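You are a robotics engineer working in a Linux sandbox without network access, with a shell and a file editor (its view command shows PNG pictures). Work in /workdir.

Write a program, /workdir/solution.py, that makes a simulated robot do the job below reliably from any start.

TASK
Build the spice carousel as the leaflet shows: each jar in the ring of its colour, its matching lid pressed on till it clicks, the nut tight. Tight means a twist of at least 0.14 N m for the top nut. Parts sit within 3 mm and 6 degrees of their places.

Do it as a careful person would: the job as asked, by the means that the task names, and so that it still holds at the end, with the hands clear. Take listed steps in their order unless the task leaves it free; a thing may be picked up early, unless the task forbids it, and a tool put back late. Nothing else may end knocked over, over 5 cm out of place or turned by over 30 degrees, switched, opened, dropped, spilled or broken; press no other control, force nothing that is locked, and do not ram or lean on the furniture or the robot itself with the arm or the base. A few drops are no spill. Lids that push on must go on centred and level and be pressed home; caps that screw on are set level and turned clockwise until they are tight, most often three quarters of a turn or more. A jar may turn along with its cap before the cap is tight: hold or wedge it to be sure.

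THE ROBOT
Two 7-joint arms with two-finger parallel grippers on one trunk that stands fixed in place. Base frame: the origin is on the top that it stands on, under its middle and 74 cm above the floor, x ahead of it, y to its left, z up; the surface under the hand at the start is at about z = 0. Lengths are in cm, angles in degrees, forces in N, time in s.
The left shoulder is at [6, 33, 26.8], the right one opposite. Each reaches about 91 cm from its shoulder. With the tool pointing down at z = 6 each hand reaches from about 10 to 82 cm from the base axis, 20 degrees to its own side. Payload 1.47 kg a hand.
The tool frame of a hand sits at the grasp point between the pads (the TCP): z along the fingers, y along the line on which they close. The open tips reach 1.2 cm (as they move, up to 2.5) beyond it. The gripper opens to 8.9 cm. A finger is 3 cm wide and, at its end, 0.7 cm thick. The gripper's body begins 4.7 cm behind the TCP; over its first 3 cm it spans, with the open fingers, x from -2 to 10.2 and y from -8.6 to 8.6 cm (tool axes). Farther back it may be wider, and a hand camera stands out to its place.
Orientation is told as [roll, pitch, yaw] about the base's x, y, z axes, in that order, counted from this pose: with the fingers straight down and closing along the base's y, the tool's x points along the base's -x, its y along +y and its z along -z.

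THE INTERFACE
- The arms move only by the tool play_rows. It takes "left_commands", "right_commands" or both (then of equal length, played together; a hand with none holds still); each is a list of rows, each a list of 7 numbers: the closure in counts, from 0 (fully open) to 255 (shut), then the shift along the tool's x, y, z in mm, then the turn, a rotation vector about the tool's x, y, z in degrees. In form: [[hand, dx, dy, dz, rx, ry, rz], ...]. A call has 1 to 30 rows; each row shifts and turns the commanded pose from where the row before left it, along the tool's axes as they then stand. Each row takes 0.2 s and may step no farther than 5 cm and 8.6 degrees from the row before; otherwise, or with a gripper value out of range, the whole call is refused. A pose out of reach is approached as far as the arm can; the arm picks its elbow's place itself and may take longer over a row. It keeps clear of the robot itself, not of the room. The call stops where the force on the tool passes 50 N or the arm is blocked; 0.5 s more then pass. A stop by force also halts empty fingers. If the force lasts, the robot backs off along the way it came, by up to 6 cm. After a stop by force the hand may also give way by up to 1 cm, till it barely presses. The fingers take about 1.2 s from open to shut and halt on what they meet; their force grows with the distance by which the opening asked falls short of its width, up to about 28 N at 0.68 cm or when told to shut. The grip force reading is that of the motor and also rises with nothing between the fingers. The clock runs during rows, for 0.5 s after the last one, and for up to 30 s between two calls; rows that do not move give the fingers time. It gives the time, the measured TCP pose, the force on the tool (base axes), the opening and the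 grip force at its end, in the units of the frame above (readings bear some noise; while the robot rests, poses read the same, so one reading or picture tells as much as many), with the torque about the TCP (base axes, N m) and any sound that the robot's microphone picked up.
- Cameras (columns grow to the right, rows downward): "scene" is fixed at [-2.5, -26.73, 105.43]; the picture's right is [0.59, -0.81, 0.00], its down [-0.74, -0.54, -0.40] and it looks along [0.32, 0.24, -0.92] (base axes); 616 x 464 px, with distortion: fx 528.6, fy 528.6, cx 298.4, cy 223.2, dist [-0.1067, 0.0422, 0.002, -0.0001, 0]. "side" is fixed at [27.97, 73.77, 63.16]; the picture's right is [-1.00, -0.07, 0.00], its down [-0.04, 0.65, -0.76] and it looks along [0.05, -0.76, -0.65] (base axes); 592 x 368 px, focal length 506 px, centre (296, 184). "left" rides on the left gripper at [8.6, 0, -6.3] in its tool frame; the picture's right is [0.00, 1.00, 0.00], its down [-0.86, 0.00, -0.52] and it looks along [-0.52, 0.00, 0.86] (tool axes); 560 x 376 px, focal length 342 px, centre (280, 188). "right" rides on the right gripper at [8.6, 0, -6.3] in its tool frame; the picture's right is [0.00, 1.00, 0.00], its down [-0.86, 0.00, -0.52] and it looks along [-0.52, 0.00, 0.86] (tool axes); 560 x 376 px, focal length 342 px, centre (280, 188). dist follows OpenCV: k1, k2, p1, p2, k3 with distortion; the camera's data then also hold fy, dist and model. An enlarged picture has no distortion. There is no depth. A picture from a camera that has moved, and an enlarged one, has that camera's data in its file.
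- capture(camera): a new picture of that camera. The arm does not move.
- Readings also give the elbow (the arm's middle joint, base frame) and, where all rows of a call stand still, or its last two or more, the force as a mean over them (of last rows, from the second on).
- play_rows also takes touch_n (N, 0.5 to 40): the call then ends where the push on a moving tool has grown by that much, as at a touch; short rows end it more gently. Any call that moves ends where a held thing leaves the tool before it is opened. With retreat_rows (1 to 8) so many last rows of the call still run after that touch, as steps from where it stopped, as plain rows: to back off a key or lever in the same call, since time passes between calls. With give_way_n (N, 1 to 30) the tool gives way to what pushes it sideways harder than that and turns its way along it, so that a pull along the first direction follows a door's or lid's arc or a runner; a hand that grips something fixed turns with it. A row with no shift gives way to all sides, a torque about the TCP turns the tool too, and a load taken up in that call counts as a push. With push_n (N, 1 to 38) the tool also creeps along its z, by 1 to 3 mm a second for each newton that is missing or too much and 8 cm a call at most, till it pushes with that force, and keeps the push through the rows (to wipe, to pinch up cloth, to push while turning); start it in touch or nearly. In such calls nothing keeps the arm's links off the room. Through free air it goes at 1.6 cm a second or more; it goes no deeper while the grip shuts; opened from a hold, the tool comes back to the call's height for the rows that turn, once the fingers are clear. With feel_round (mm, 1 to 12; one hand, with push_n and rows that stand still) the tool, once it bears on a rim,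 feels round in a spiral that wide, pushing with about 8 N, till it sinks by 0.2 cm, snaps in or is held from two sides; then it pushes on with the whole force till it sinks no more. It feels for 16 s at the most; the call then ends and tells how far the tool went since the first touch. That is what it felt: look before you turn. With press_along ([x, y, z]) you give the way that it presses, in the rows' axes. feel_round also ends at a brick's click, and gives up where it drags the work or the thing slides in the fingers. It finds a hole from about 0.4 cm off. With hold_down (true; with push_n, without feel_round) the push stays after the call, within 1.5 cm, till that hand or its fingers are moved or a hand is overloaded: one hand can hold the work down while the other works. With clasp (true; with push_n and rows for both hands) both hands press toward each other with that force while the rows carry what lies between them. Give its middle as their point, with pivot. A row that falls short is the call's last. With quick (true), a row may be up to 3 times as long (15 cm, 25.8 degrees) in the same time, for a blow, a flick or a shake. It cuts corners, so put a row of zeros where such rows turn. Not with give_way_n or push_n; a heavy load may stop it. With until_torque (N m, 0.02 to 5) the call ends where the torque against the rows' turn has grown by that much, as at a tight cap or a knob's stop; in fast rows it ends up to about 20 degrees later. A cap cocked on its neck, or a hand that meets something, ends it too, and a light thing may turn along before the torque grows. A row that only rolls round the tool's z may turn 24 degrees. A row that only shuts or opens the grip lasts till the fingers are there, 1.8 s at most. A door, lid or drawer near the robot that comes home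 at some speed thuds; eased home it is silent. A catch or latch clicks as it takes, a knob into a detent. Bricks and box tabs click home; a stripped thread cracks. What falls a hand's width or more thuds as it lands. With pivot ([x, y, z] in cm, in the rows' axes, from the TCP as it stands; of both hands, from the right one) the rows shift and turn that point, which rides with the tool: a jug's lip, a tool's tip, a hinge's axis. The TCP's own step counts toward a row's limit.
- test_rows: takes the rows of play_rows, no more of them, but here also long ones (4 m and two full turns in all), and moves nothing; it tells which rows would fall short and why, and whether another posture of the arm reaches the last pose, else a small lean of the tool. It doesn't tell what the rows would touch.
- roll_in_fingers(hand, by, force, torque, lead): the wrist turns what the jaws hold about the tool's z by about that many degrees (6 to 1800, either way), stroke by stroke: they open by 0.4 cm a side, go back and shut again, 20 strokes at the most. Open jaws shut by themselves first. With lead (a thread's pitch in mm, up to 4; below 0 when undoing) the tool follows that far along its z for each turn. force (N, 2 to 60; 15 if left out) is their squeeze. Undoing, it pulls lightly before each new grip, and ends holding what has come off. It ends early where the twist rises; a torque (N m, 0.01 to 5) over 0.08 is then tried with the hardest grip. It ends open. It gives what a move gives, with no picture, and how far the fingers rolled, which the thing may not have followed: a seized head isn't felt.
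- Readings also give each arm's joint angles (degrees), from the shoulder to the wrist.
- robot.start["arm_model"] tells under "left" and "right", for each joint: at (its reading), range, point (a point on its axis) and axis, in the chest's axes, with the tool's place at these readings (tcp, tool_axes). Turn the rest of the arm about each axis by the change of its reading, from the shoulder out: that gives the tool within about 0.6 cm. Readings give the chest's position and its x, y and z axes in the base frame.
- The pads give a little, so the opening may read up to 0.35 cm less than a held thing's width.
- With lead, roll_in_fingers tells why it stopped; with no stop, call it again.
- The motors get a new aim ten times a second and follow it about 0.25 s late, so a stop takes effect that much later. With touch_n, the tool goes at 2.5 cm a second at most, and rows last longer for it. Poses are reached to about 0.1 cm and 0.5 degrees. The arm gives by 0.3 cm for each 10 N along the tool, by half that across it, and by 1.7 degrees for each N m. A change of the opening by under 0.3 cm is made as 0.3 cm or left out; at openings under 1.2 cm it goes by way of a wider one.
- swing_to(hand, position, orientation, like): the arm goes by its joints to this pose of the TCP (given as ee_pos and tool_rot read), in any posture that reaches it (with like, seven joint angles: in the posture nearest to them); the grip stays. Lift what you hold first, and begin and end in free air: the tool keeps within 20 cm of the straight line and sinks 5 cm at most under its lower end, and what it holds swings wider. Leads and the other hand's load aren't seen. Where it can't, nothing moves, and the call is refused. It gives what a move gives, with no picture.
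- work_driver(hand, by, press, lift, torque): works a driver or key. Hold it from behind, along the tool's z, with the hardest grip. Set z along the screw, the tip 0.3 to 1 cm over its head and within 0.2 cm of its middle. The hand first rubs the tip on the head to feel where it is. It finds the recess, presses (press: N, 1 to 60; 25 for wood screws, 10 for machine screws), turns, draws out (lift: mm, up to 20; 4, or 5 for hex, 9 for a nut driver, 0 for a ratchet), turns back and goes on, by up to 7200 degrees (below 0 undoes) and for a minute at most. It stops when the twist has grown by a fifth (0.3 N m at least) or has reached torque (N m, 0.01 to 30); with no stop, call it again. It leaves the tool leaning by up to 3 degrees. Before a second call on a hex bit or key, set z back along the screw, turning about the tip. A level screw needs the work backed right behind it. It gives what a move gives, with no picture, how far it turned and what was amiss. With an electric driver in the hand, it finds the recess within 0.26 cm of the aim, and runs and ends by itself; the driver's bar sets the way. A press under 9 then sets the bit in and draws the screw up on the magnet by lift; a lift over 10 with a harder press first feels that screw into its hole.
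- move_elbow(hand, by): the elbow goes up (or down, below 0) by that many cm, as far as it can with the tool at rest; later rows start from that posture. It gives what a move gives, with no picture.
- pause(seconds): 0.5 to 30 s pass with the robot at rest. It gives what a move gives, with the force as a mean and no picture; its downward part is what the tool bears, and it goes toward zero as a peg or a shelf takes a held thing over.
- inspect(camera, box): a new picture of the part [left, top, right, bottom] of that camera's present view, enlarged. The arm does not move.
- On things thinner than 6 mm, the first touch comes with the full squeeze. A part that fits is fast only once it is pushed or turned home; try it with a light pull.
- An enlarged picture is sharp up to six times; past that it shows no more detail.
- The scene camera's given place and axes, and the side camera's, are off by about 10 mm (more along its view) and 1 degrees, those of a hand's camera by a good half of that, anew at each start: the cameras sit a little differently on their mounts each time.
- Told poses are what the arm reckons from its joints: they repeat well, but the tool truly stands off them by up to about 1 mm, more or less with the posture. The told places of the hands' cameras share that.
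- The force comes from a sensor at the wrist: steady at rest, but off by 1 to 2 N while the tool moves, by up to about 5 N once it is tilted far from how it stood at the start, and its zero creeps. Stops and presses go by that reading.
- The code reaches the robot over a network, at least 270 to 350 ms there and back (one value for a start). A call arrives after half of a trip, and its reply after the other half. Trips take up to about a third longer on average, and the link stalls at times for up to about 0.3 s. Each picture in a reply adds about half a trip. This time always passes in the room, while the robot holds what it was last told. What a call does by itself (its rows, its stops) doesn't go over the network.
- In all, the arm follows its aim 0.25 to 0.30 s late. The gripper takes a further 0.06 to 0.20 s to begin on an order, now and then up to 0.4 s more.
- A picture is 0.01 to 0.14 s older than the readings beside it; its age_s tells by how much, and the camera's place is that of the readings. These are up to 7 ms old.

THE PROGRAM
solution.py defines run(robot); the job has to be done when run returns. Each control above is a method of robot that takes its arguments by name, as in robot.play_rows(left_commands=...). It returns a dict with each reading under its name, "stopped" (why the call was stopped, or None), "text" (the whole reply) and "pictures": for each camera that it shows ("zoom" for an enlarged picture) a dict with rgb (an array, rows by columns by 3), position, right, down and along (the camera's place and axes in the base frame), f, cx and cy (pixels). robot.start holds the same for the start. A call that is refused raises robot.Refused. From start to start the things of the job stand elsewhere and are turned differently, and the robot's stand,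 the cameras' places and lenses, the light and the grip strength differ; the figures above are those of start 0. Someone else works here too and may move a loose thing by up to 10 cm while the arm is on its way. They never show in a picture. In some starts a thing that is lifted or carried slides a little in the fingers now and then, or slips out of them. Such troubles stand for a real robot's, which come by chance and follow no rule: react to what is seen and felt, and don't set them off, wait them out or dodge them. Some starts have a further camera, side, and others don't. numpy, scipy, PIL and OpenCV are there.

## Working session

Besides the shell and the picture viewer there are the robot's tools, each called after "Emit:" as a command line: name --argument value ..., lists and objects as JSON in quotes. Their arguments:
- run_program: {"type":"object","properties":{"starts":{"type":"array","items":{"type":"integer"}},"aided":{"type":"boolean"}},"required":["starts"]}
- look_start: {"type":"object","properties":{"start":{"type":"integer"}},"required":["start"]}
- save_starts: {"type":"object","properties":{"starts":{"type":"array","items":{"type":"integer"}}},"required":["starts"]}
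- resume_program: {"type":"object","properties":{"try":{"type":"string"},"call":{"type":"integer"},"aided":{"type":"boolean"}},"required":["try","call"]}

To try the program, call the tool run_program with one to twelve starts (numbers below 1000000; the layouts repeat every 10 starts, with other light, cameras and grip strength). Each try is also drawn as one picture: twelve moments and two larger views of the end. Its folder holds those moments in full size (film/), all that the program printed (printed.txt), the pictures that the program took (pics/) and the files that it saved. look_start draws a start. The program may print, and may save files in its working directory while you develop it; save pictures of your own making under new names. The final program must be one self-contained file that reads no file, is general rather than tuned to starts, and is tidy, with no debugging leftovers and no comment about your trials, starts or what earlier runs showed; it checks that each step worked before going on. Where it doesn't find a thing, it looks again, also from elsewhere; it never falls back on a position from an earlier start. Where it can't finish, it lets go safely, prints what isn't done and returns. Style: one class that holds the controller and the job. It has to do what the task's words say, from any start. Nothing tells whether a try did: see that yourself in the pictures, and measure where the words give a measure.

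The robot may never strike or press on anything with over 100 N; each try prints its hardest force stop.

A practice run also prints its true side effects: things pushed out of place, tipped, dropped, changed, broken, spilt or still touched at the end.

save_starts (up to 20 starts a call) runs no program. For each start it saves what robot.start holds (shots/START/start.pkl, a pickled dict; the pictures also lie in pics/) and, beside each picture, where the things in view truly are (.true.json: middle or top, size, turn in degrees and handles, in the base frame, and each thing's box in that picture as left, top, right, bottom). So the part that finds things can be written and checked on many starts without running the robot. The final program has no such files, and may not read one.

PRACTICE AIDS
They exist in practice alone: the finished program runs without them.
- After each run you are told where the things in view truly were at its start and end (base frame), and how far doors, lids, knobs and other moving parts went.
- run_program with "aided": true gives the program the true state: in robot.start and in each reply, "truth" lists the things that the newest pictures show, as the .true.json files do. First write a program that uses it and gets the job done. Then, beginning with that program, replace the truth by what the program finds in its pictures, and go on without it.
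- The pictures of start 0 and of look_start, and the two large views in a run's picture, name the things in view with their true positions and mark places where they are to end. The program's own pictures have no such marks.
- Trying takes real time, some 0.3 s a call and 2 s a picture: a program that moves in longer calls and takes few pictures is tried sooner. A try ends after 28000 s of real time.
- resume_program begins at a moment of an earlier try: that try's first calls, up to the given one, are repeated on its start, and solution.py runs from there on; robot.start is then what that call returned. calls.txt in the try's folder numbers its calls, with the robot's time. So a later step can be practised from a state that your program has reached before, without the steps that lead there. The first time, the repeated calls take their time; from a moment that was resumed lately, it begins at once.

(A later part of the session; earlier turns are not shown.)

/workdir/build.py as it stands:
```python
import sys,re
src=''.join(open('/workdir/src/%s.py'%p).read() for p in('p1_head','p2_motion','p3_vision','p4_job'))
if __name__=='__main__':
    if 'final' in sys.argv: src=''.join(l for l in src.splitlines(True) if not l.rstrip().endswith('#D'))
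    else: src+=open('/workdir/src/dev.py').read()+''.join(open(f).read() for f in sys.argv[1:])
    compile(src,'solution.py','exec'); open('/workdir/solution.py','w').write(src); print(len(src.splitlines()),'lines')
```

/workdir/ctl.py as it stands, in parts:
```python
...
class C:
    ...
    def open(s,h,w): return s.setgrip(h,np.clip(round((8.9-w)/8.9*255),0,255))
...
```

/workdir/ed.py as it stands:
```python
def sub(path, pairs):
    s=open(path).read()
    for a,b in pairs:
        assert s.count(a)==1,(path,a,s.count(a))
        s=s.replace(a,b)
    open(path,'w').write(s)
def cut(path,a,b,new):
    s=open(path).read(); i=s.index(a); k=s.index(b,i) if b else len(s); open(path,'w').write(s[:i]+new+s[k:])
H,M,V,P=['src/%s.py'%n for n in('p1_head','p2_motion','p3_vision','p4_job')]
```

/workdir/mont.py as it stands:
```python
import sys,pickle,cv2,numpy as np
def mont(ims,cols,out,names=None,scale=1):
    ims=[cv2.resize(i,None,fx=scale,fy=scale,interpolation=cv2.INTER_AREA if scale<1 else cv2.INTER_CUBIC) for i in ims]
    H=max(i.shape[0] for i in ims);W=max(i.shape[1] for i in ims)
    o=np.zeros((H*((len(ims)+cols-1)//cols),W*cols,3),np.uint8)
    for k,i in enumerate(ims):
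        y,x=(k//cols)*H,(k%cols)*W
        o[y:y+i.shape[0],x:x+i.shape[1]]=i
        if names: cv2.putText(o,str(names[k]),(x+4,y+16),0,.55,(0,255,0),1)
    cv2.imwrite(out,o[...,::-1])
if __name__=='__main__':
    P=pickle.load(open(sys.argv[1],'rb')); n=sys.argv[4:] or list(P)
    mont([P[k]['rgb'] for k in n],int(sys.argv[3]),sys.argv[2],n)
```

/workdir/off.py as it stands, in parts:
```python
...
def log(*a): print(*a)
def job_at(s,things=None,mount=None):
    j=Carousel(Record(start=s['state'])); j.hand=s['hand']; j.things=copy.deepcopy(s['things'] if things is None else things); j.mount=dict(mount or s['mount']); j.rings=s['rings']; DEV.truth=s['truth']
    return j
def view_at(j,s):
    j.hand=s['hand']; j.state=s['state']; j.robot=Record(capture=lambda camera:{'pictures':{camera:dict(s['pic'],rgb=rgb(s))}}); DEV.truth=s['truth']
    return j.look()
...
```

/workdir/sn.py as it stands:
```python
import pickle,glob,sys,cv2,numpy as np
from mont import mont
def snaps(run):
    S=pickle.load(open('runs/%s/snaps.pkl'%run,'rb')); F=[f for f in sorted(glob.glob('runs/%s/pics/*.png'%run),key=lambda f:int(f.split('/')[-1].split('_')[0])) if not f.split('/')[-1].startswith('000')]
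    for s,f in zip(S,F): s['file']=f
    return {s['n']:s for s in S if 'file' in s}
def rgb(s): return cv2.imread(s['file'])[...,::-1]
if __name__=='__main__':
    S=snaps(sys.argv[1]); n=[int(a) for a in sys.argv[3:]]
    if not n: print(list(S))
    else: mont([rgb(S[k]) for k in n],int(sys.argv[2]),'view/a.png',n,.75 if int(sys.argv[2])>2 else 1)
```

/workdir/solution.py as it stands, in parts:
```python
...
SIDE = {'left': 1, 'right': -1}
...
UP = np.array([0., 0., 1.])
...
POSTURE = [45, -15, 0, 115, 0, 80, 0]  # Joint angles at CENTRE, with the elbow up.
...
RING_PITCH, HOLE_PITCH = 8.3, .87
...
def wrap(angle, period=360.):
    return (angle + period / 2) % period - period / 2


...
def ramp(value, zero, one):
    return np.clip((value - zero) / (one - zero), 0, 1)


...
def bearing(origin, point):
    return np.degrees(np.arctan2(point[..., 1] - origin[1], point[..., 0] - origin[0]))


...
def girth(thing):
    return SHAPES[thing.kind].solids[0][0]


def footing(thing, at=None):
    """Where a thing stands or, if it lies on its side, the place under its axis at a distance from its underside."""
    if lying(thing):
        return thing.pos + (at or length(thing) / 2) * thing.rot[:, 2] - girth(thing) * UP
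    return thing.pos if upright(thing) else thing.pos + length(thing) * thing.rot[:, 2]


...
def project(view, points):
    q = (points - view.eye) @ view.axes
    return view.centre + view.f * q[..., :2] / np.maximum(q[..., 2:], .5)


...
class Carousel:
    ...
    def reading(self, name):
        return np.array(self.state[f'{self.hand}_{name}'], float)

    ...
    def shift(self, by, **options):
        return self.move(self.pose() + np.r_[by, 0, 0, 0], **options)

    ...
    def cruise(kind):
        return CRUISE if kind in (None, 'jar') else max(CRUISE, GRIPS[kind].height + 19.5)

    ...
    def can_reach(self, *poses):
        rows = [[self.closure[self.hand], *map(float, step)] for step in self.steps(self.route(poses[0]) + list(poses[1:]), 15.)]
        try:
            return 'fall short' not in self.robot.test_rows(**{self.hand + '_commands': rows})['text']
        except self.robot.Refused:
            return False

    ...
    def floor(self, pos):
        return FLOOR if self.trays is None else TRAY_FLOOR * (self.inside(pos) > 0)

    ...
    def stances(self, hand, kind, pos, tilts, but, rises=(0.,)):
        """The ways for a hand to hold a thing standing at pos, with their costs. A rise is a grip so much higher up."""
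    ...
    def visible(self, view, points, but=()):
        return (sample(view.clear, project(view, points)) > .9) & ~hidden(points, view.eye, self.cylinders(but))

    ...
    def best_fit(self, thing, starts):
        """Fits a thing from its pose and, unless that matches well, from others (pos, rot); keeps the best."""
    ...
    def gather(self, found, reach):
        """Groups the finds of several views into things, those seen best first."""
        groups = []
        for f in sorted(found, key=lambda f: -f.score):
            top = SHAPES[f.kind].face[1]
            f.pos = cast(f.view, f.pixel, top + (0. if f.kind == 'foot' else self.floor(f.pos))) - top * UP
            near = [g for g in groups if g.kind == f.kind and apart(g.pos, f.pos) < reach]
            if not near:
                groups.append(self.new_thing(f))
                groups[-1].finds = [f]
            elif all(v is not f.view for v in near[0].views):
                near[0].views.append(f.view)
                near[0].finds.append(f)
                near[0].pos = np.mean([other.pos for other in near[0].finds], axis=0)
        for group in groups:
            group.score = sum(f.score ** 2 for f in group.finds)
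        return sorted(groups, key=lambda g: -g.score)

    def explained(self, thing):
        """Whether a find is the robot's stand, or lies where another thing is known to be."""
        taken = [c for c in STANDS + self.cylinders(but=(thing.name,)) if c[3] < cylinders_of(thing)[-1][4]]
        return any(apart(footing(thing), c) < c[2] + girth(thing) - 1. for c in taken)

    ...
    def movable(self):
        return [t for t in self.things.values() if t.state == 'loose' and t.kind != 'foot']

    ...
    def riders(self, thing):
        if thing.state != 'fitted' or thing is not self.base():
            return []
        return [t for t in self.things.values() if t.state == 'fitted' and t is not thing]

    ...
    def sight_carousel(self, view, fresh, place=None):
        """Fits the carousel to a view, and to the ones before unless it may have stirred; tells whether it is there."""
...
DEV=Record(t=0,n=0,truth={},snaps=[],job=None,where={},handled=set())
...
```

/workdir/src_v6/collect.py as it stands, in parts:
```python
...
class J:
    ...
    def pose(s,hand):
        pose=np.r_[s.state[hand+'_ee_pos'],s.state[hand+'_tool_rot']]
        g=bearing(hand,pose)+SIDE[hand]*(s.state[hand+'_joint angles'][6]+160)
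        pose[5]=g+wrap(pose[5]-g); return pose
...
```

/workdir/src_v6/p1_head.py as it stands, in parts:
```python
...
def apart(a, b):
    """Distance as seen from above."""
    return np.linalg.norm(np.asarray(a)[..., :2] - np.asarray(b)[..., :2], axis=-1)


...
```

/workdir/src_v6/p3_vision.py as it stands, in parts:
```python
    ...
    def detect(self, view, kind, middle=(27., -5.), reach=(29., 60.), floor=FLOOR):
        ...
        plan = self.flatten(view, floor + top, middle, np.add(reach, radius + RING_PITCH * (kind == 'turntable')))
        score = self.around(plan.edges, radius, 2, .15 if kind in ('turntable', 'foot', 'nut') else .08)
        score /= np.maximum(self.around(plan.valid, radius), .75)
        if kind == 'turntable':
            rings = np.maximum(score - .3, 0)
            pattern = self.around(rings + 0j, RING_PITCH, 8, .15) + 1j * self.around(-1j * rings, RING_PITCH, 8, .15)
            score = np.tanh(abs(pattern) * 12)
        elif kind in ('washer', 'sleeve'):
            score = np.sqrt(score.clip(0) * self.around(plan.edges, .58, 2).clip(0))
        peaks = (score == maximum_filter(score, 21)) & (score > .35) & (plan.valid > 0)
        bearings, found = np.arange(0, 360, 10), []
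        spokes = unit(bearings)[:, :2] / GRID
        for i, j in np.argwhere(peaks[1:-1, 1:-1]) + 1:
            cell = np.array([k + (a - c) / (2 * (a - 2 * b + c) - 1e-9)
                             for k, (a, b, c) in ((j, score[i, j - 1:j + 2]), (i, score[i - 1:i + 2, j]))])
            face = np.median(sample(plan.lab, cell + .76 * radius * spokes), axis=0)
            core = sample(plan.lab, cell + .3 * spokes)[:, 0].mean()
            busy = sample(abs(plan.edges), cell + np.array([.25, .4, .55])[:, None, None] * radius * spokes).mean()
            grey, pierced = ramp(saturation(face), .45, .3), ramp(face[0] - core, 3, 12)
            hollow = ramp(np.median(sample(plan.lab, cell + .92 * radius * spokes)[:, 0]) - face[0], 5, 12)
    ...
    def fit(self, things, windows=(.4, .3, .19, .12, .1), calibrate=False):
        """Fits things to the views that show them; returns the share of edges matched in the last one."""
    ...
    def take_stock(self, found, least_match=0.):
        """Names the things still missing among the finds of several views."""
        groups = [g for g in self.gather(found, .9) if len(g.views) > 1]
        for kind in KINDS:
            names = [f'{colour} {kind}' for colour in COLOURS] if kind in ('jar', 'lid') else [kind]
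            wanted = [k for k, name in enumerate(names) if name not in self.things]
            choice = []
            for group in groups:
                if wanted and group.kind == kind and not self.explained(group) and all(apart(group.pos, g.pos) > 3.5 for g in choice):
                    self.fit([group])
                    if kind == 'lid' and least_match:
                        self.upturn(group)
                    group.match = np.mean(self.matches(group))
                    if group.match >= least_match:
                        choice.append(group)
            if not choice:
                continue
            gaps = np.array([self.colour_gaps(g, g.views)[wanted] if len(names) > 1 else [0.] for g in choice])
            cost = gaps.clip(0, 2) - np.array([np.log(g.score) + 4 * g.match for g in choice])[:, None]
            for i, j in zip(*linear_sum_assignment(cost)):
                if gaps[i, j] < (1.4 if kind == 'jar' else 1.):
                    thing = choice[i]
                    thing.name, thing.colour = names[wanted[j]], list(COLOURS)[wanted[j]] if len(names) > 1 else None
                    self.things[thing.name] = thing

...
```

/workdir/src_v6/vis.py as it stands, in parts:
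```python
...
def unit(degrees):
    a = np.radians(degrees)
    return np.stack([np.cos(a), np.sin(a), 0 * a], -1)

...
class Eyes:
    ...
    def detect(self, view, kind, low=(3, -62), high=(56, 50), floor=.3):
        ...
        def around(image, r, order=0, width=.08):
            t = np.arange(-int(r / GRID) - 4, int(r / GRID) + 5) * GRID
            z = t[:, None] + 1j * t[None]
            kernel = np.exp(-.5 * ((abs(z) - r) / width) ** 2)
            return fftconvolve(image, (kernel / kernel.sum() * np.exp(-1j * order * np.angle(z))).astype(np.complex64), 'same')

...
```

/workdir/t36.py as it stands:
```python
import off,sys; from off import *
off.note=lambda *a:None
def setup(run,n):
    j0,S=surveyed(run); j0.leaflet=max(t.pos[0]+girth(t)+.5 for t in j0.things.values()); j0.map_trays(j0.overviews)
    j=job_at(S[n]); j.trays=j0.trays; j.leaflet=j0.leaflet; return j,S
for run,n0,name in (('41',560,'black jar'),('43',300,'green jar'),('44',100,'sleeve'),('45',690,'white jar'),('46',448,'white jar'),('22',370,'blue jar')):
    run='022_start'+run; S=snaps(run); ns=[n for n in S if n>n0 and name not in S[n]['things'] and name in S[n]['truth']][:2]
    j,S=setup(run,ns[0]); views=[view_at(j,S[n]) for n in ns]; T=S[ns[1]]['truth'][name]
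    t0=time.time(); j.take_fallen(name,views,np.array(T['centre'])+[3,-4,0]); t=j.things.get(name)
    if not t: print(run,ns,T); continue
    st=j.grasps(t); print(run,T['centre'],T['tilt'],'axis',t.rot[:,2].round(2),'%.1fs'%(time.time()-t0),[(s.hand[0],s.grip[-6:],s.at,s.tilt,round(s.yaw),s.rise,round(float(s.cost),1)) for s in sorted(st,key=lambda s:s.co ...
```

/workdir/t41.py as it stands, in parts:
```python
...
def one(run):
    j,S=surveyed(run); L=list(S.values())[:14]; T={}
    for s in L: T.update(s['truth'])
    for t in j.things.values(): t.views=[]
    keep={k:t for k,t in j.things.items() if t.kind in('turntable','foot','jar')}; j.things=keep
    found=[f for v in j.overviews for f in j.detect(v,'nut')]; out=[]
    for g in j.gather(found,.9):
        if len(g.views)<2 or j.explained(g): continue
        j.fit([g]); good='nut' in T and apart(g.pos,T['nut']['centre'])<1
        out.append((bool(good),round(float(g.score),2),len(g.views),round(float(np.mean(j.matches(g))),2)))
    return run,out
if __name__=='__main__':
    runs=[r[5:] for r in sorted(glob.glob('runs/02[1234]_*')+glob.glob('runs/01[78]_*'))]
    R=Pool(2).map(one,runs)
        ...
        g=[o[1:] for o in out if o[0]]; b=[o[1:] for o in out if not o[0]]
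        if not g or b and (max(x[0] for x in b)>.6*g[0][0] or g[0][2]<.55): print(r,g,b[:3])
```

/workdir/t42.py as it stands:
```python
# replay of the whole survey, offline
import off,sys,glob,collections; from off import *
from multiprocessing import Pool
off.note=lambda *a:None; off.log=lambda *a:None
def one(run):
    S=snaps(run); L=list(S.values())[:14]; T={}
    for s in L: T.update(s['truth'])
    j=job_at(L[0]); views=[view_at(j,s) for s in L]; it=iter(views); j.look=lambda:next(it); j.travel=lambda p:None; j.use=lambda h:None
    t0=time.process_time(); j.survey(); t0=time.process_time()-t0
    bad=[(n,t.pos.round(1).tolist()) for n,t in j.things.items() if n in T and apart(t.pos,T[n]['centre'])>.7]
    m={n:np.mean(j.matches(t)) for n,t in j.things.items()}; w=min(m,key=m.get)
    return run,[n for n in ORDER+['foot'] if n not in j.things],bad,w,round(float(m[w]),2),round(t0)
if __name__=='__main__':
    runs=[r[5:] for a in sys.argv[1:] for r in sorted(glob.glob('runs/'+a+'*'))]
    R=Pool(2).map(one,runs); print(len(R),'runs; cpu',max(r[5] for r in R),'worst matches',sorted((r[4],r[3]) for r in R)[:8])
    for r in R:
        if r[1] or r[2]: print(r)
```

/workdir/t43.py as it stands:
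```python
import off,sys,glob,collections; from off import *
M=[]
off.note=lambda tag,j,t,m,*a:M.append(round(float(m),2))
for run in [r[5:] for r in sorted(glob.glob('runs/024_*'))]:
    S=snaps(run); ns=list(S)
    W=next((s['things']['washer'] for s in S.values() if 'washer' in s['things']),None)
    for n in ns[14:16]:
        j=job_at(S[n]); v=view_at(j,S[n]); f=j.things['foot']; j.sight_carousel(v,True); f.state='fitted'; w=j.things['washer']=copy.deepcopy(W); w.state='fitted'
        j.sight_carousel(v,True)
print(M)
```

View /workdir/view/a.png

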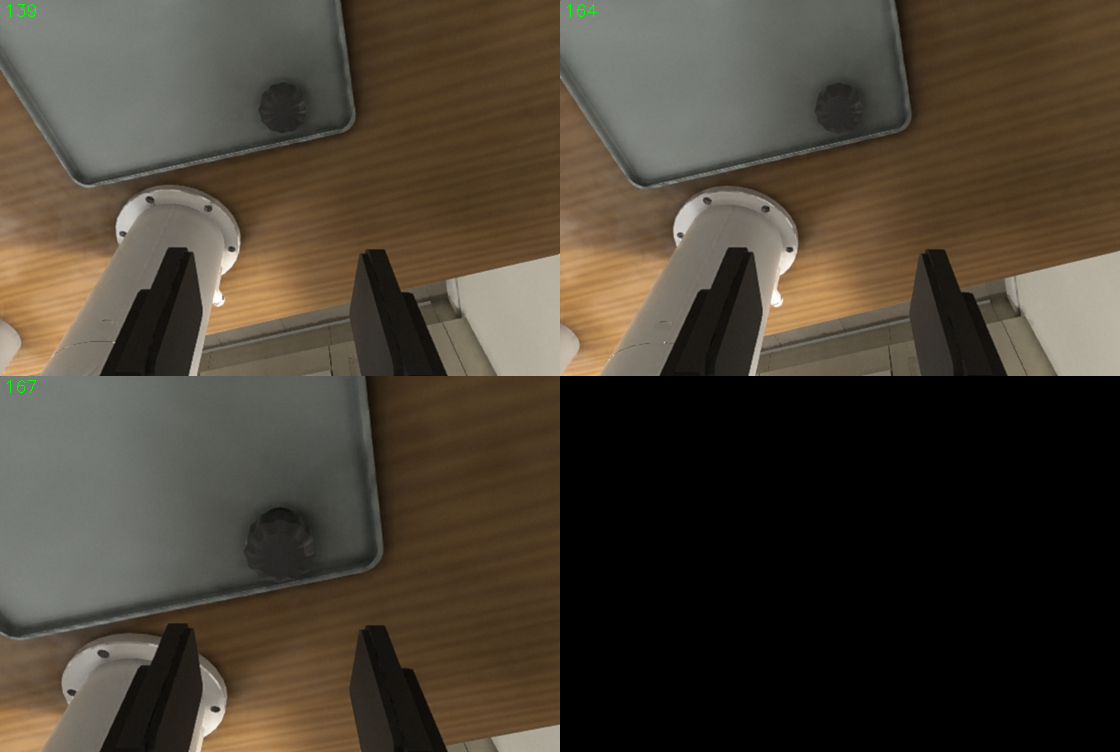

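```bash
cd /workdir; cat > t44.py <<'EOF'
import off,sys,glob,collections; from off import *
from multiprocessing import Pool
off.note=lambda *a:None
def one(run):
    S=snaps(run); out=[]
    ns=[int(l.split()[0]) for l in open('runs/%s/log.txt'%run) if ' sight nut' in l][:2]
    for n in ns:
        if n not in S: continue
        j=job_at(S[n]); v=view_at(j,S[n]); t=j.things['nut']; T=S[n]['truth'].get('nut')
        if not T or apart(T['centre'],t.pos)>1: continue
        f=j.detect(v,'nut',t.pos,(1.5,1.5),t.pos[2]); t.views=[v]; m=j.fit([t])
        # the same test beside it, where there is no nut
        p=t.pos+5*unit(v.pose[5]+90); g=j.detect(v,'nut',p,(1.5,1.5),p[2]); t.pos=p; mm=j.fit([t])
        out.append((f[0].score if f else 0,m,g[0].score if g else 0,mm))
    return out
if __name__=='__main__':
    runs=[r[5:] for r in sorted(glob.glob('runs/02[1245]_*')+glob.glob('runs/01[78]_*'))]
    a=np.array([x for o in Pool(2).map(one,runs) for x in o]); print(len(a),'true score',np.sort(a[:,0])[:8].round(2),'match',np.sort(a[:,1])[:6].round(2),'false score',np.sort(a[:,2])[-6:].round(2),'match',np.sort(a[:,3])[-6:].round(2))
EOF
export OMP_NUM_THREADS=1; python3 t44.py; cat > e16.py <<'EOF'
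from ed import *
sub(V,[("""            score = np.sqrt(score.clip(0) * self.around(plan.edges, .58, 2).clip(0))
""","""            score = np.sqrt(score.clip(0) * self.around(plan.edges, .58, 2).clip(0))
        elif kind == 'nut':
            score *= 1.3  # Its fluted edge is only roughly round.
""")])
EOF
python3 e16.py; python3 t44.py; sed -i "s/runs\/02\[1234\]_/runs\/02[12345]_/" t41.py; python3 t41.py | head -2; python3 t42.py 025 024
```

```text
120 true score [0.  0.  0.4 0.4 0.4 0.4 0.4 0.4] match [0.61 0.62 0.63 0.65 0.65 0.65] false score [0.   0.   0.   0.   0.   0.38] match [0.23 0.24 0.24 0.29 0.29 0.31]
120 true score [0.45 0.45 0.52 0.52 0.52 0.52 0.52 0.52] match [0.61 0.62 0.63 0.65 0.65 0.65] false score [0.45 0.45 0.45 0.45 0.45 0.49] match [0.23 0.24 0.24 0.29 0.29 0.31]
74 74 good score/views/match pct [[0.68, 1.24, 1.76, 2.04], [2.0, 3.65, 4.0, 4.0], [0.35, 0.75, 0.81, 0.84]]
309 bad [[0.55, 0.67, 0.96, 1.31], [2.0, 3.0, 4.0, 6.0], [0.31, 0.35, 0.44, 0.59]]
24 runs; cpu 16 worst matches [(0.58, 'washer'), (0.59, 'washer'), (0.63, 'washer'), (0.64, 'washer'), (0.64, 'washer'), (0.65, 'washer'), (0.65, 'washer'), (0.65, 'washer')]
('024_start61', [], [('foot', [35.0, -15.1, 0.0])], 'washer', 0.68, 15)
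```

```bash
cd /workdir; export OMP_NUM_THREADS=1; python3 t41.py | tail -n +3 | cut -c1-200 | head -20
```

```text
017_start21 [(0.88, 2, 0.55)] [(0.65, 2, 0.57), (0.62, 4, 0.39), (0.57, 3, 0.3)]
018_start21 [(1.76, 4, 0.85)] [(1.09, 6, 0.25), (0.7, 2, 0.36), (0.54, 2, 0.31)]
021_start41 [(1.42, 4, 0.85)] [(1.31, 6, 0.24), (0.54, 2, 0.33), (0.54, 3, 0.34)]
022_start41 [(1.46, 4, 0.87)] [(1.08, 5, 0.29), (0.57, 2, 0.4), (0.43, 3, 0.31)]
022_start48 [(1.31, 4, 0.78)] [(0.79, 2, 0.3), (0.71, 3, 0.31), (0.5, 3, 0.17)]
023_start41 [(1.47, 4, 0.87)] [(1.06, 5, 0.26), (0.57, 2, 0.36), (0.53, 3, 0.3)]
024_start52 [(1.05, 3, 0.86)] [(0.71, 3, 0.37), (0.62, 2, 0.28), (0.5, 2, 0.34)]
025_start52 [(1.1, 3, 0.84)] [(0.71, 3, 0.36), (0.63, 2, 0.29), (0.34, 2, 0.22)]
025_start62 [(0.68, 3, 0.35)] [(0.69, 3, 0.34), (0.61, 2, 0.26), (0.43, 2, 0.24)]
025_start69 [(1.57, 4, 0.74)] [(1.0, 5, 0.29), (0.57, 3, 0.36), (0.53, 2, 0.31)]
```

```bash
cd /workdir; export OMP_NUM_THREADS=1; cp t41.py t45.py; python3 - <<'EOF'
s=open('/workdir/t45.py').read()
s=s.replace("j.fit([g]); good","eval(sys.argv[1]); good").replace("if not g or b and (max(x[0] for x in b)>.6*g[0][0] or g[0][2]<.55)","if not g or b and max(np.log(x[0])+4*x[2] for x in b)>np.log(g[0][0])+4*g[0][2]-1.2")
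open('/workdir/t45.py','w').write(s)
EOF
python3 t45.py "j.fit([g],(.7,.5,.4,.3,.19,.12,.1))" | cut -c1-170; python3 t45.py "j.best_fit(g,[(f.pos,f.rot) for f in g.finds])" | cut -c1-170
```

```text
74 74 good score/views/match pct [[0.68, 1.24, 1.76, 2.04], [2.0, 3.65, 4.0, 4.0], [0.63, 0.76, 0.81, 0.84]]
309 bad [[0.55, 0.67, 0.96, 1.31], [2.0, 3.0, 4.0, 6.0], [0.32, 0.37, 0.45, 0.6]]
017_start21 [(0.88, 2, 0.63)] [(0.65, 2, 0.58), (0.62, 4, 0.48), (0.57, 3, 0.38)]
74 74 good score/views/match pct [[0.68, 1.24, 1.76, 2.04], [2.0, 3.65, 4.0, 4.0], [0.31, 0.74, 0.81, 0.84]]
309 bad [[0.55, 0.67, 0.96, 1.31], [2.0, 3.0, 4.0, 6.0], [0.32, 0.36, 0.43, 0.64]]
017_start21 [(0.88, 2, 0.65)] [(0.65, 2, 0.57), (0.62, 4, 0.37), (0.57, 3, 0.29)]
025_start62 [(0.68, 3, 0.31)] [(0.69, 3, 0.32), (0.61, 2, 0.28), (0.43, 2, 0.24)]
```

```bash
cd /workdir; export OMP_NUM_THREADS=1; cat > e17.py <<'EOF'
from ed import *
sub(V,[("""                    self.fit([group])
""","""                    self.fit([group], (.7, .5, .4, .3, .19, .12, .1))
""")])
EOF
python3 e17.py; sed -i 's/    return run,\[n for n in ORDER/    e=[apart(t.pos,T[n]["centre"]) for n,t in j.things.items() if n in T and n!="foot"]; w+=" %.2f"%max(e)\n    return run,[n for n in ORDER/' t42.py; timeout 570 python3 t42.py 025 024 022 021
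```

```text
multiprocessing.pool.RemoteTraceback: 
"""
Traceback (most recent call last):
  File "/workdir/t42.py", line 13, in one
    return run,[n for n in ORDER+['foot'] if n not in j.things],bad,w,round(float(m[w]),2),round(t0)
                                                                                  ~^^^
KeyError: 'washer 0.16'
"""

The above exception was the direct cause of the following exception:

Traceback (most recent call last):
  File "/workdir/t42.py", line 16, in <module>
    R=Pool(2).map(one,runs); print(len(R),'runs; cpu',max(r[5] for r in R),'worst matches',sorted((r[4],r[3]) for r in R)[:8])
KeyError: 'washer 0.16'
```

```bash
cd /workdir; export OMP_NUM_THREADS=1; sed -i 's/; w+=" %.2f"%max(e)//; s/,bad,w,round/,bad,w+" %.2f"%max(e),round/' t42.py; timeout 570 python3 t42.py 025 024 022 021
```

```text
44 runs; cpu 17 worst matches [(0.45, 'foot 0.39'), (0.53, 'washer 0.21'), (0.56, 'washer 0.20'), (0.58, 'washer 0.23'), (0.59, 'foot 0.25'), (0.63, 'washer 0.18'), (0.64, 'washer 0.15'), (0.64, 'washer 0.20')]
('024_start61', [], [('foot', [35.0, -15.1, 0.0])], 'washer 0.25', 0.67, 14)
('022_start44', [], [('foot', [41.3, -14.3, 0.0])], 'washer 0.16', 0.71, 16)
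('021_start46', [], [('foot', [41.8, -14.1, -0.0])], 'washer 0.15', 0.67, 14)
```

```bash
cd /workdir; python3 - <<'EOF'
p='/workdir/src/p1_head.py'; s=open(p).read().rstrip('\n')+'\n\n\n'; open(p,'w').write(s)
p='/workdir/src/p2_motion.py'; s=open(p).read().strip('\n')+'\n\n'; open(p,'w').write(s)
p='/workdir/src/p3_vision.py'; s=open(p).read().strip('\n')+'\n\n'; open(p,'w').write(s)
p='/workdir/src/p4_job.py'; s=open(p).read().strip('\n')+'\n'; open(p,'w').write(s)
EOF
python3 build.py final; cat > lint.py <<'EOF'
import ast,re,builtins,symtable
src=open('solution.py').read(); tree=ast.parse(src)
names=[n.id for n in ast.walk(tree) if isinstance(n,ast.Name) and isinstance(n.ctx,ast.Load)]; attrs=[n.attr for n in ast.walk(tree) if isinstance(n,ast.Attribute) and isinstance(n.ctx,ast.Load)]
top=symtable.symtable(src,'s','exec'); glob={s.get_name() for s in top.get_symbols() if s.is_assigned() or s.is_imported() or s.is_namespace()}
print('unused globals',[g for g in glob if g not in names])
cls=[n for n in tree.body if isinstance(n,ast.ClassDef)][0]; meth=[f.name for f in cls.body if isinstance(f,ast.FunctionDef)]
print('unused methods',[m for m in meth if m not in attrs],'dups',[m for m in set(meth) if meth.count(m)>1])
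stored={n.attr for n in ast.walk(tree) if isinstance(n,ast.Attribute) and isinstance(n.ctx,ast.Store)}|{k.arg for n in ast.walk(tree) if isinstance(n,ast.Call) and getattr(n.func,'id','')=='Record' for k in n.keywords if k.arg}
print('unused fields',[a for a in stored if a not in attrs])
print('unknown self.',{n.attr for n in ast.walk(tree) if isinstance(n,ast.Attribute) and getattr(n.value,'id','')=='self'}-set(meth)-stored)
def walk(t):
    for s in t.get_symbols():
        if s.is_global() and s.is_referenced() and s.get_name() not in glob and not hasattr(builtins,s.get_name()): print('undefined',s.get_name(),t.get_name())
    for c in t.get_children(): walk(c)
walk(top)
for f in ast.walk(tree):
    if isinstance(f,ast.FunctionDef):
        ld={n.id for n in ast.walk(f) if isinstance(n,ast.Name) and isinstance(n.ctx,ast.Load)}
        un=({n.id for n in ast.walk(f) if isinstance(n,ast.Name) and isinstance(n.ctx,ast.Store)}|{a.arg for a in f.args.args})-ld-{'_','self'}
        if un: print('unused locals',f.name,un)
L=src.splitlines(); print('longest',sorted(((len(l),i+1) for i,l in enumerate(L)),reverse=True)[:12]); print('blank runs',[i for i in range(len(L)-2) if not(L[i] or L[i+1] or L[i+2])])
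print([l.strip() for l in L if re.search(r'\b(log|note|DEV)\(|truth|open\(|#D',l.replace('np.log',''))])
EOF
python3 lint.py; grep -n '#' solution.py | grep -v '# ----' | cut -c1-170
```

```text
1423 lines
unused globals ['run']
unused methods ['__init__'] dups []
unused fields []
unknown self. set()
longest [(148, 996), (140, 1041), (138, 1232), (138, 1136), (138, 1125), (136, 598), (136, 466), (135, 443), (134, 1339), (134, 1138), (134, 793), (134, 630)]
blank runs []
[]
16:# The robot.
22:# The stands of the shoulders and of the trunk, as upright cylinders (x, y, radius, bottom, top).
27:WALL = -69.  # The table stands in a corner, with a wall to the right.
30:POSTURE = [45, -15, 0, 115, 0, 80, 0]  # Joint angles at CENTRE, with the elbow up.
31:# Looks over the table: place looked at, distance, yaw and tilt.
39:# The parts. solids: (radius, bottom, top). rims: circles that show as edges, (radius, height, side), where
40:# side 1 is the half that faces the camera, -1 the other half and 0 both. face: the circle that is searched for.
58:# How they are held: width between the pads, opening round it, height of the TCP over the underside, depth down the
59:# fingers at which the thing's axis crosses them, tilts of the tool and top speed (cm a row). The long rod has to
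60:# pass beside the gripper, so the washer and the turntable are held aslant.
68:    # A part on its side is taken across or lengthwise, at one of some distances from its underside.
75:# Where they go, as heights of the underside: for a last look, where it meets its guide, where it comes to rest, and home.
76:# A part that stops within play of its rest is in.
87:KINDS = ('turntable', 'foot', 'jar', 'nut', 'sleeve', 'washer', 'lid')  # the most telling first
88:# Hue, saturation and lightness (Lab) of the eight colours.
94:FLOOR = .25  # Things stand on the table or on a tray.
416:        # The leaflet leans back from just behind the farthest thing.
418:        # A tray's rim is shunned but rules nothing out, since the map is rough and the fingers come down gently.
558:            score *= 1.3  # Its fluted edge is only roughly round.
938:        # Something else may have been taken for it, so all loose things are named afresh.
1316:            # It has slipped out right over its place, so that is where it is looked for first.
```

```bash
cd /workdir; awk 'length>130 {print NR": "$0}' solution.py
```

```text
387:             self.state = self.robot.swing_to(hand=self.hand, position=goal[:3].tolist(), orientation=goal[3:].tolist(), like=POSTURE)
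443:             cost += ramp(wrist, 24, 17) + 4 * ramp(wrist, 19.7, 17.5) + 2 * ramp(wrist, 55, 72) + 2 * ramp(-SIDE[hand] * pos[1], 0, 25)
466:                 if self.can_reach(np.r_[best.pose[:2], self.cruise(thing.kind), best.pose[3:]] if self.held else away, best.pose, away):
504:             section = (half - slack, tip + slack), (half + 1.1 + slack, tip + slack), (half - slack, tip - 4), (half + 2.5, tip - 4.5)
598:             found.append(Record(kind=kind, view=view, pos=pos + self.floor(pos) * UP - top / 2 * rot[:, 2], rot=rot, score=score[i, j]))
630:         parts = parts[self.visible(view, thing.pos + parts[:, :3] @ thing.rot.T, [thing.name] + [r.name for r in self.riders(thing)])]
793:                 if wanted and group.kind == kind and not self.explained(group) and all(apart(group.pos, g.pos) > 3.5 for g in choice):
996:             pixels = project(view, table.pos + RING_PITCH * unit(yaws + angle)[:, None] + np.multiply.outer([2.43, 3.], circle)[:, None] + 1.8 * UP)
1041:             thing.match = self.best_fit(thing, [(pads + swing @ (pos - pads) + slide, swing @ rot) for swing in swings for slide in slides])
1125:         costs = 6 * ramp(room, 6, 1) ** 2 + 20 * (room < 1.5) + np.maximum(*stretch.values()) / 30 + 30 * ramp(stretch[self.hand], 58, 72)
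1136:             rights = [] if heading is None else [s for hand in SIDE for s in self.stances(hand, thing.kind + ' across', spot, (-30,), ())]
1138:                 stance.cost += cost + min([s.cost for s in rights if abs(wrap(s.yaw + 180 - stance.yaw - heading)) <= 2.5], default=9)
1232:             touched = not self.shift(-depth * UP, step=.15 if entering else .5, touch_n=push) or self.reading('ft_force')[2] > hanging + 3
1339:         near = [t for t in self.movable() if t is not thing and t.kind != 'turntable' and apart(footing(t), place) < reach + girth(t)]
```

```bash
cd /workdir; cat > e18.py <<'EOF'
from ed import *
sub(M,[("""            self.state = self.robot.swing_to(hand=self.hand, position=goal[:3].tolist(), orientation=goal[3:].tolist(), like=POSTURE)
""","""            self.state = self.robot.swing_to(hand=self.hand, position=goal[:3].tolist(), orientation=goal[3:].tolist(),
                                             like=POSTURE)
"""),
("""            cost += ramp(wrist, 24, 17) + 4 * ramp(wrist, 19.7, 17.5) + 2 * ramp(wrist, 55, 72) + 2 * ramp(-SIDE[hand] * pos[1], 0, 25)
""","""            cost += ramp(wrist, 24, 17) + 4 * ramp(wrist, 19.7, 17.5) + 2 * ramp(wrist, 55, 72)
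            cost += 2 * ramp(-SIDE[hand] * pos[1], 0, 25)
"""),
("""                if self.can_reach(np.r_[best.pose[:2], self.cruise(thing.kind), best.pose[3:]] if self.held else away, best.pose, away):
""","""                over = np.r_[best.pose[:2], self.cruise(thing.kind), best.pose[3:]]
                if self.can_reach(over if self.held else away, best.pose, away):
""")])
sub(V,[("""            section = (half - slack, tip + slack), (half + 1.1 + slack, tip + slack), (half - slack, tip - 4), (half + 2.5, tip - 4.5)
""","""            section = [(half - slack, tip + slack), (half + 1.1 + slack, tip + slack),
                       (half - slack, tip - 4), (half + 2.5, tip - 4.5)]
"""),
("""            found.append(Record(kind=kind, view=view, pos=pos + self.floor(pos) * UP - top / 2 * rot[:, 2], rot=rot, score=score[i, j]))
""","""            pos += self.floor(pos) * UP - top / 2 * rot[:, 2]
            found.append(Record(kind=kind, view=view, pos=pos, rot=rot, score=score[i, j]))
"""),
("""        parts = parts[self.visible(view, thing.pos + parts[:, :3] @ thing.rot.T, [thing.name] + [r.name for r in self.riders(thing)])]
""","""        own = [thing.name] + [rider.name for rider in self.riders(thing)]
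        parts = parts[self.visible(view, thing.pos + parts[:, :3] @ thing.rot.T, own)]
"""),
("""            for group in groups:
                if wanted and group.kind == kind and not self.explained(group) and all(apart(group.pos, g.pos) > 3.5 for g in choice):
""","""            for group in groups if wanted else ():
                if group.kind == kind and not self.explained(group) and all(apart(group.pos, g.pos) > 3.5 for g in choice):
""")])
sub(P,[("""            pixels = project(view, table.pos + RING_PITCH * unit(yaws + angle)[:, None] + np.multiply.outer([2.43, 3.], circle)[:, None] + 1.8 * UP)
""","""            middles = table.pos + RING_PITCH * unit(yaws + angle) + 1.8 * UP
            pixels = project(view, middles[:, None] + np.multiply.outer([2.43, 3.], circle)[:, None])
"""),
("""            thing.match = self.best_fit(thing, [(pads + swing @ (pos - pads) + slide, swing @ rot) for swing in swings for slide in slides])
""","""            swung = [(pads + swing @ (pos - pads) + slide, swing @ rot) for swing, slide in product(swings, slides)]
            thing.match = self.best_fit(thing, swung)
"""),
("""        costs = 6 * ramp(room, 6, 1) ** 2 + 20 * (room < 1.5) + np.maximum(*stretch.values()) / 30 + 30 * ramp(stretch[self.hand], 58, 72)
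""","""        costs = 6 * ramp(room, 6, 1) ** 2 + 20 * (room < 1.5)
        costs += np.maximum(*stretch.values()) / 30 + 30 * ramp(stretch[self.hand], 58, 72)
"""),
("""            rights = [] if heading is None else [s for hand in SIDE for s in self.stances(hand, thing.kind + ' across', spot, (-30,), ())]
""","""            hands = () if heading is None else SIDE
            rights = [s for hand in hands for s in self.stances(hand, thing.kind + ' across', spot, (-30,), ())]
"""),
("""                stance.cost += cost + min([s.cost for s in rights if abs(wrap(s.yaw + 180 - stance.yaw - heading)) <= 2.5], default=9)
""","""                afterwards = [s.cost for s in rights if abs(wrap(s.yaw + 180 - stance.yaw - heading)) <= 2.5]
                stance.cost += cost + min(afterwards, default=9)
"""),
("""            touched = not self.shift(-depth * UP, step=.15 if entering else .5, touch_n=push) or self.reading('ft_force')[2] > hanging + 3
""","""            arrived = self.shift(-depth * UP, step=.15 if entering else .5, touch_n=push)
            touched = not arrived or self.reading('ft_force')[2] > hanging + 3
"""),
("""        near = [t for t in self.movable() if t is not thing and t.kind != 'turntable' and apart(footing(t), place) < reach + girth(t)]
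""","""        others = [t for t in self.movable() if t is not thing and t.kind != 'turntable']
        near = [t for t in others if apart(footing(t), place) < reach + girth(t)]
""")])
EOF
python3 e18.py; export OMP_NUM_THREADS=1; python3 t42.py 025_start6 | cut -c1-200; python3 t36.py 2>&1 | cut -c1-200 | grep -v '^  fallen'; python3 t43.py | cut -c1-80; python3 - <<'EOF'
import off; from off import *
off.note=lambda tag,j,t,m,*a:print(tag,round(float(m),2),round(float(bearing([0,0],t.rot[:,0])),1),end='; ')
S=snaps('025_start64')
for n in [n for n in S if 'turntable' in S[n]['things'] and S[n]['things']['turntable'].state=='fitted'][5:60:12]:
    j=job_at(S[n]); j.sight_carousel(view_at(j,S[n]),True)
EOF
echo; python3 build.py final; python3 lint.py; cp solution.py final_a.py; rm -rf src_v7; cp -r src src_v7
```

```text
8 runs; cpu 16 worst matches [(0.63, 'washer 0.18'), (0.64, 'washer 0.20'), (0.65, 'washer 0.23'), (0.65, 'washer 0.30'), (0.66, 'washer 0.23'), (0.69, 'washer 0.16'), (0.69, 'washer 0.19'), (0.71, 'w
022_start41 [12.1, 4.8, 2.1] 90 axis [ 0.6  -0.8   0.03] 2.4s [('l', 'thwise', 4.02, 45, 37, 0.0, 8.6), ('l', 'thwise', 4.02, -20, 217, 0.7, 8.8)] None
022_start43 [30.5, 8.4, 2.1] 90 axis [-0.68 -0.73 -0.01] 3.6s [] blue jar
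022_start44 [13.4, -35.1, 1.3] 90 axis [ 0.11  0.99 -0.01] 2.9s [('r', 'thwise', 4.22, -20, -185, 0.0, 12.0), ('r', 'thwise', 4.22, -33, -185, 0.0, 12.2)] None
022_start45 [49.8, 9.9, 2.5] 90 axis [ 0.54 -0.84 -0.01] 3.2s [('l', 'across', 2.8, 57, 123, 0.35, 9.2), ('l', 'across', 2.8, 57, 123, 0.7, 9.2)] None
022_start46 [42.5, 0.9, 2.8] 105 axis [ 0.62 -0.76 -0.22] 2.8s [('r', 'across', 2.8, 0, -51, 0.7, 7.5), ('r', 'across', 2.8, 0, -51, 0.35, 7.8)] None
022_start22 [26.1, -1.9, 2.2] 90 axis [-0.69 -0.72 -0.  ] 3.5s [('l', 'thwise', 4.02, 0, 135, 0.7, 7.3), ('r', 'thwise', 4.02, 0, -43, 0.7, 7.7)] None
[0.91, 0.59, 0.98, 0.63, 0.89, 0.58, 0.9, 0.58, 0.89, 0.56, 0.92, 0.6, 0.38, 0.2
carousel 0.76 2.6; carousel 0.92 2.8; carousel 0.6 3.9; carousel 0.0 0.0; carousel 0.65 3.0; 
1436 lines
unused globals ['run']
unused methods ['__init__'] dups []
unused fields []
unknown self. set()
longest [(130, 877), (130, 595), (129, 879), (129, 873), (129, 849), (129, 830), (129, 447), (129, 359), (129, 142), (127, 1072), (127, 934), (127, 575)]
blank runs []
[]
```

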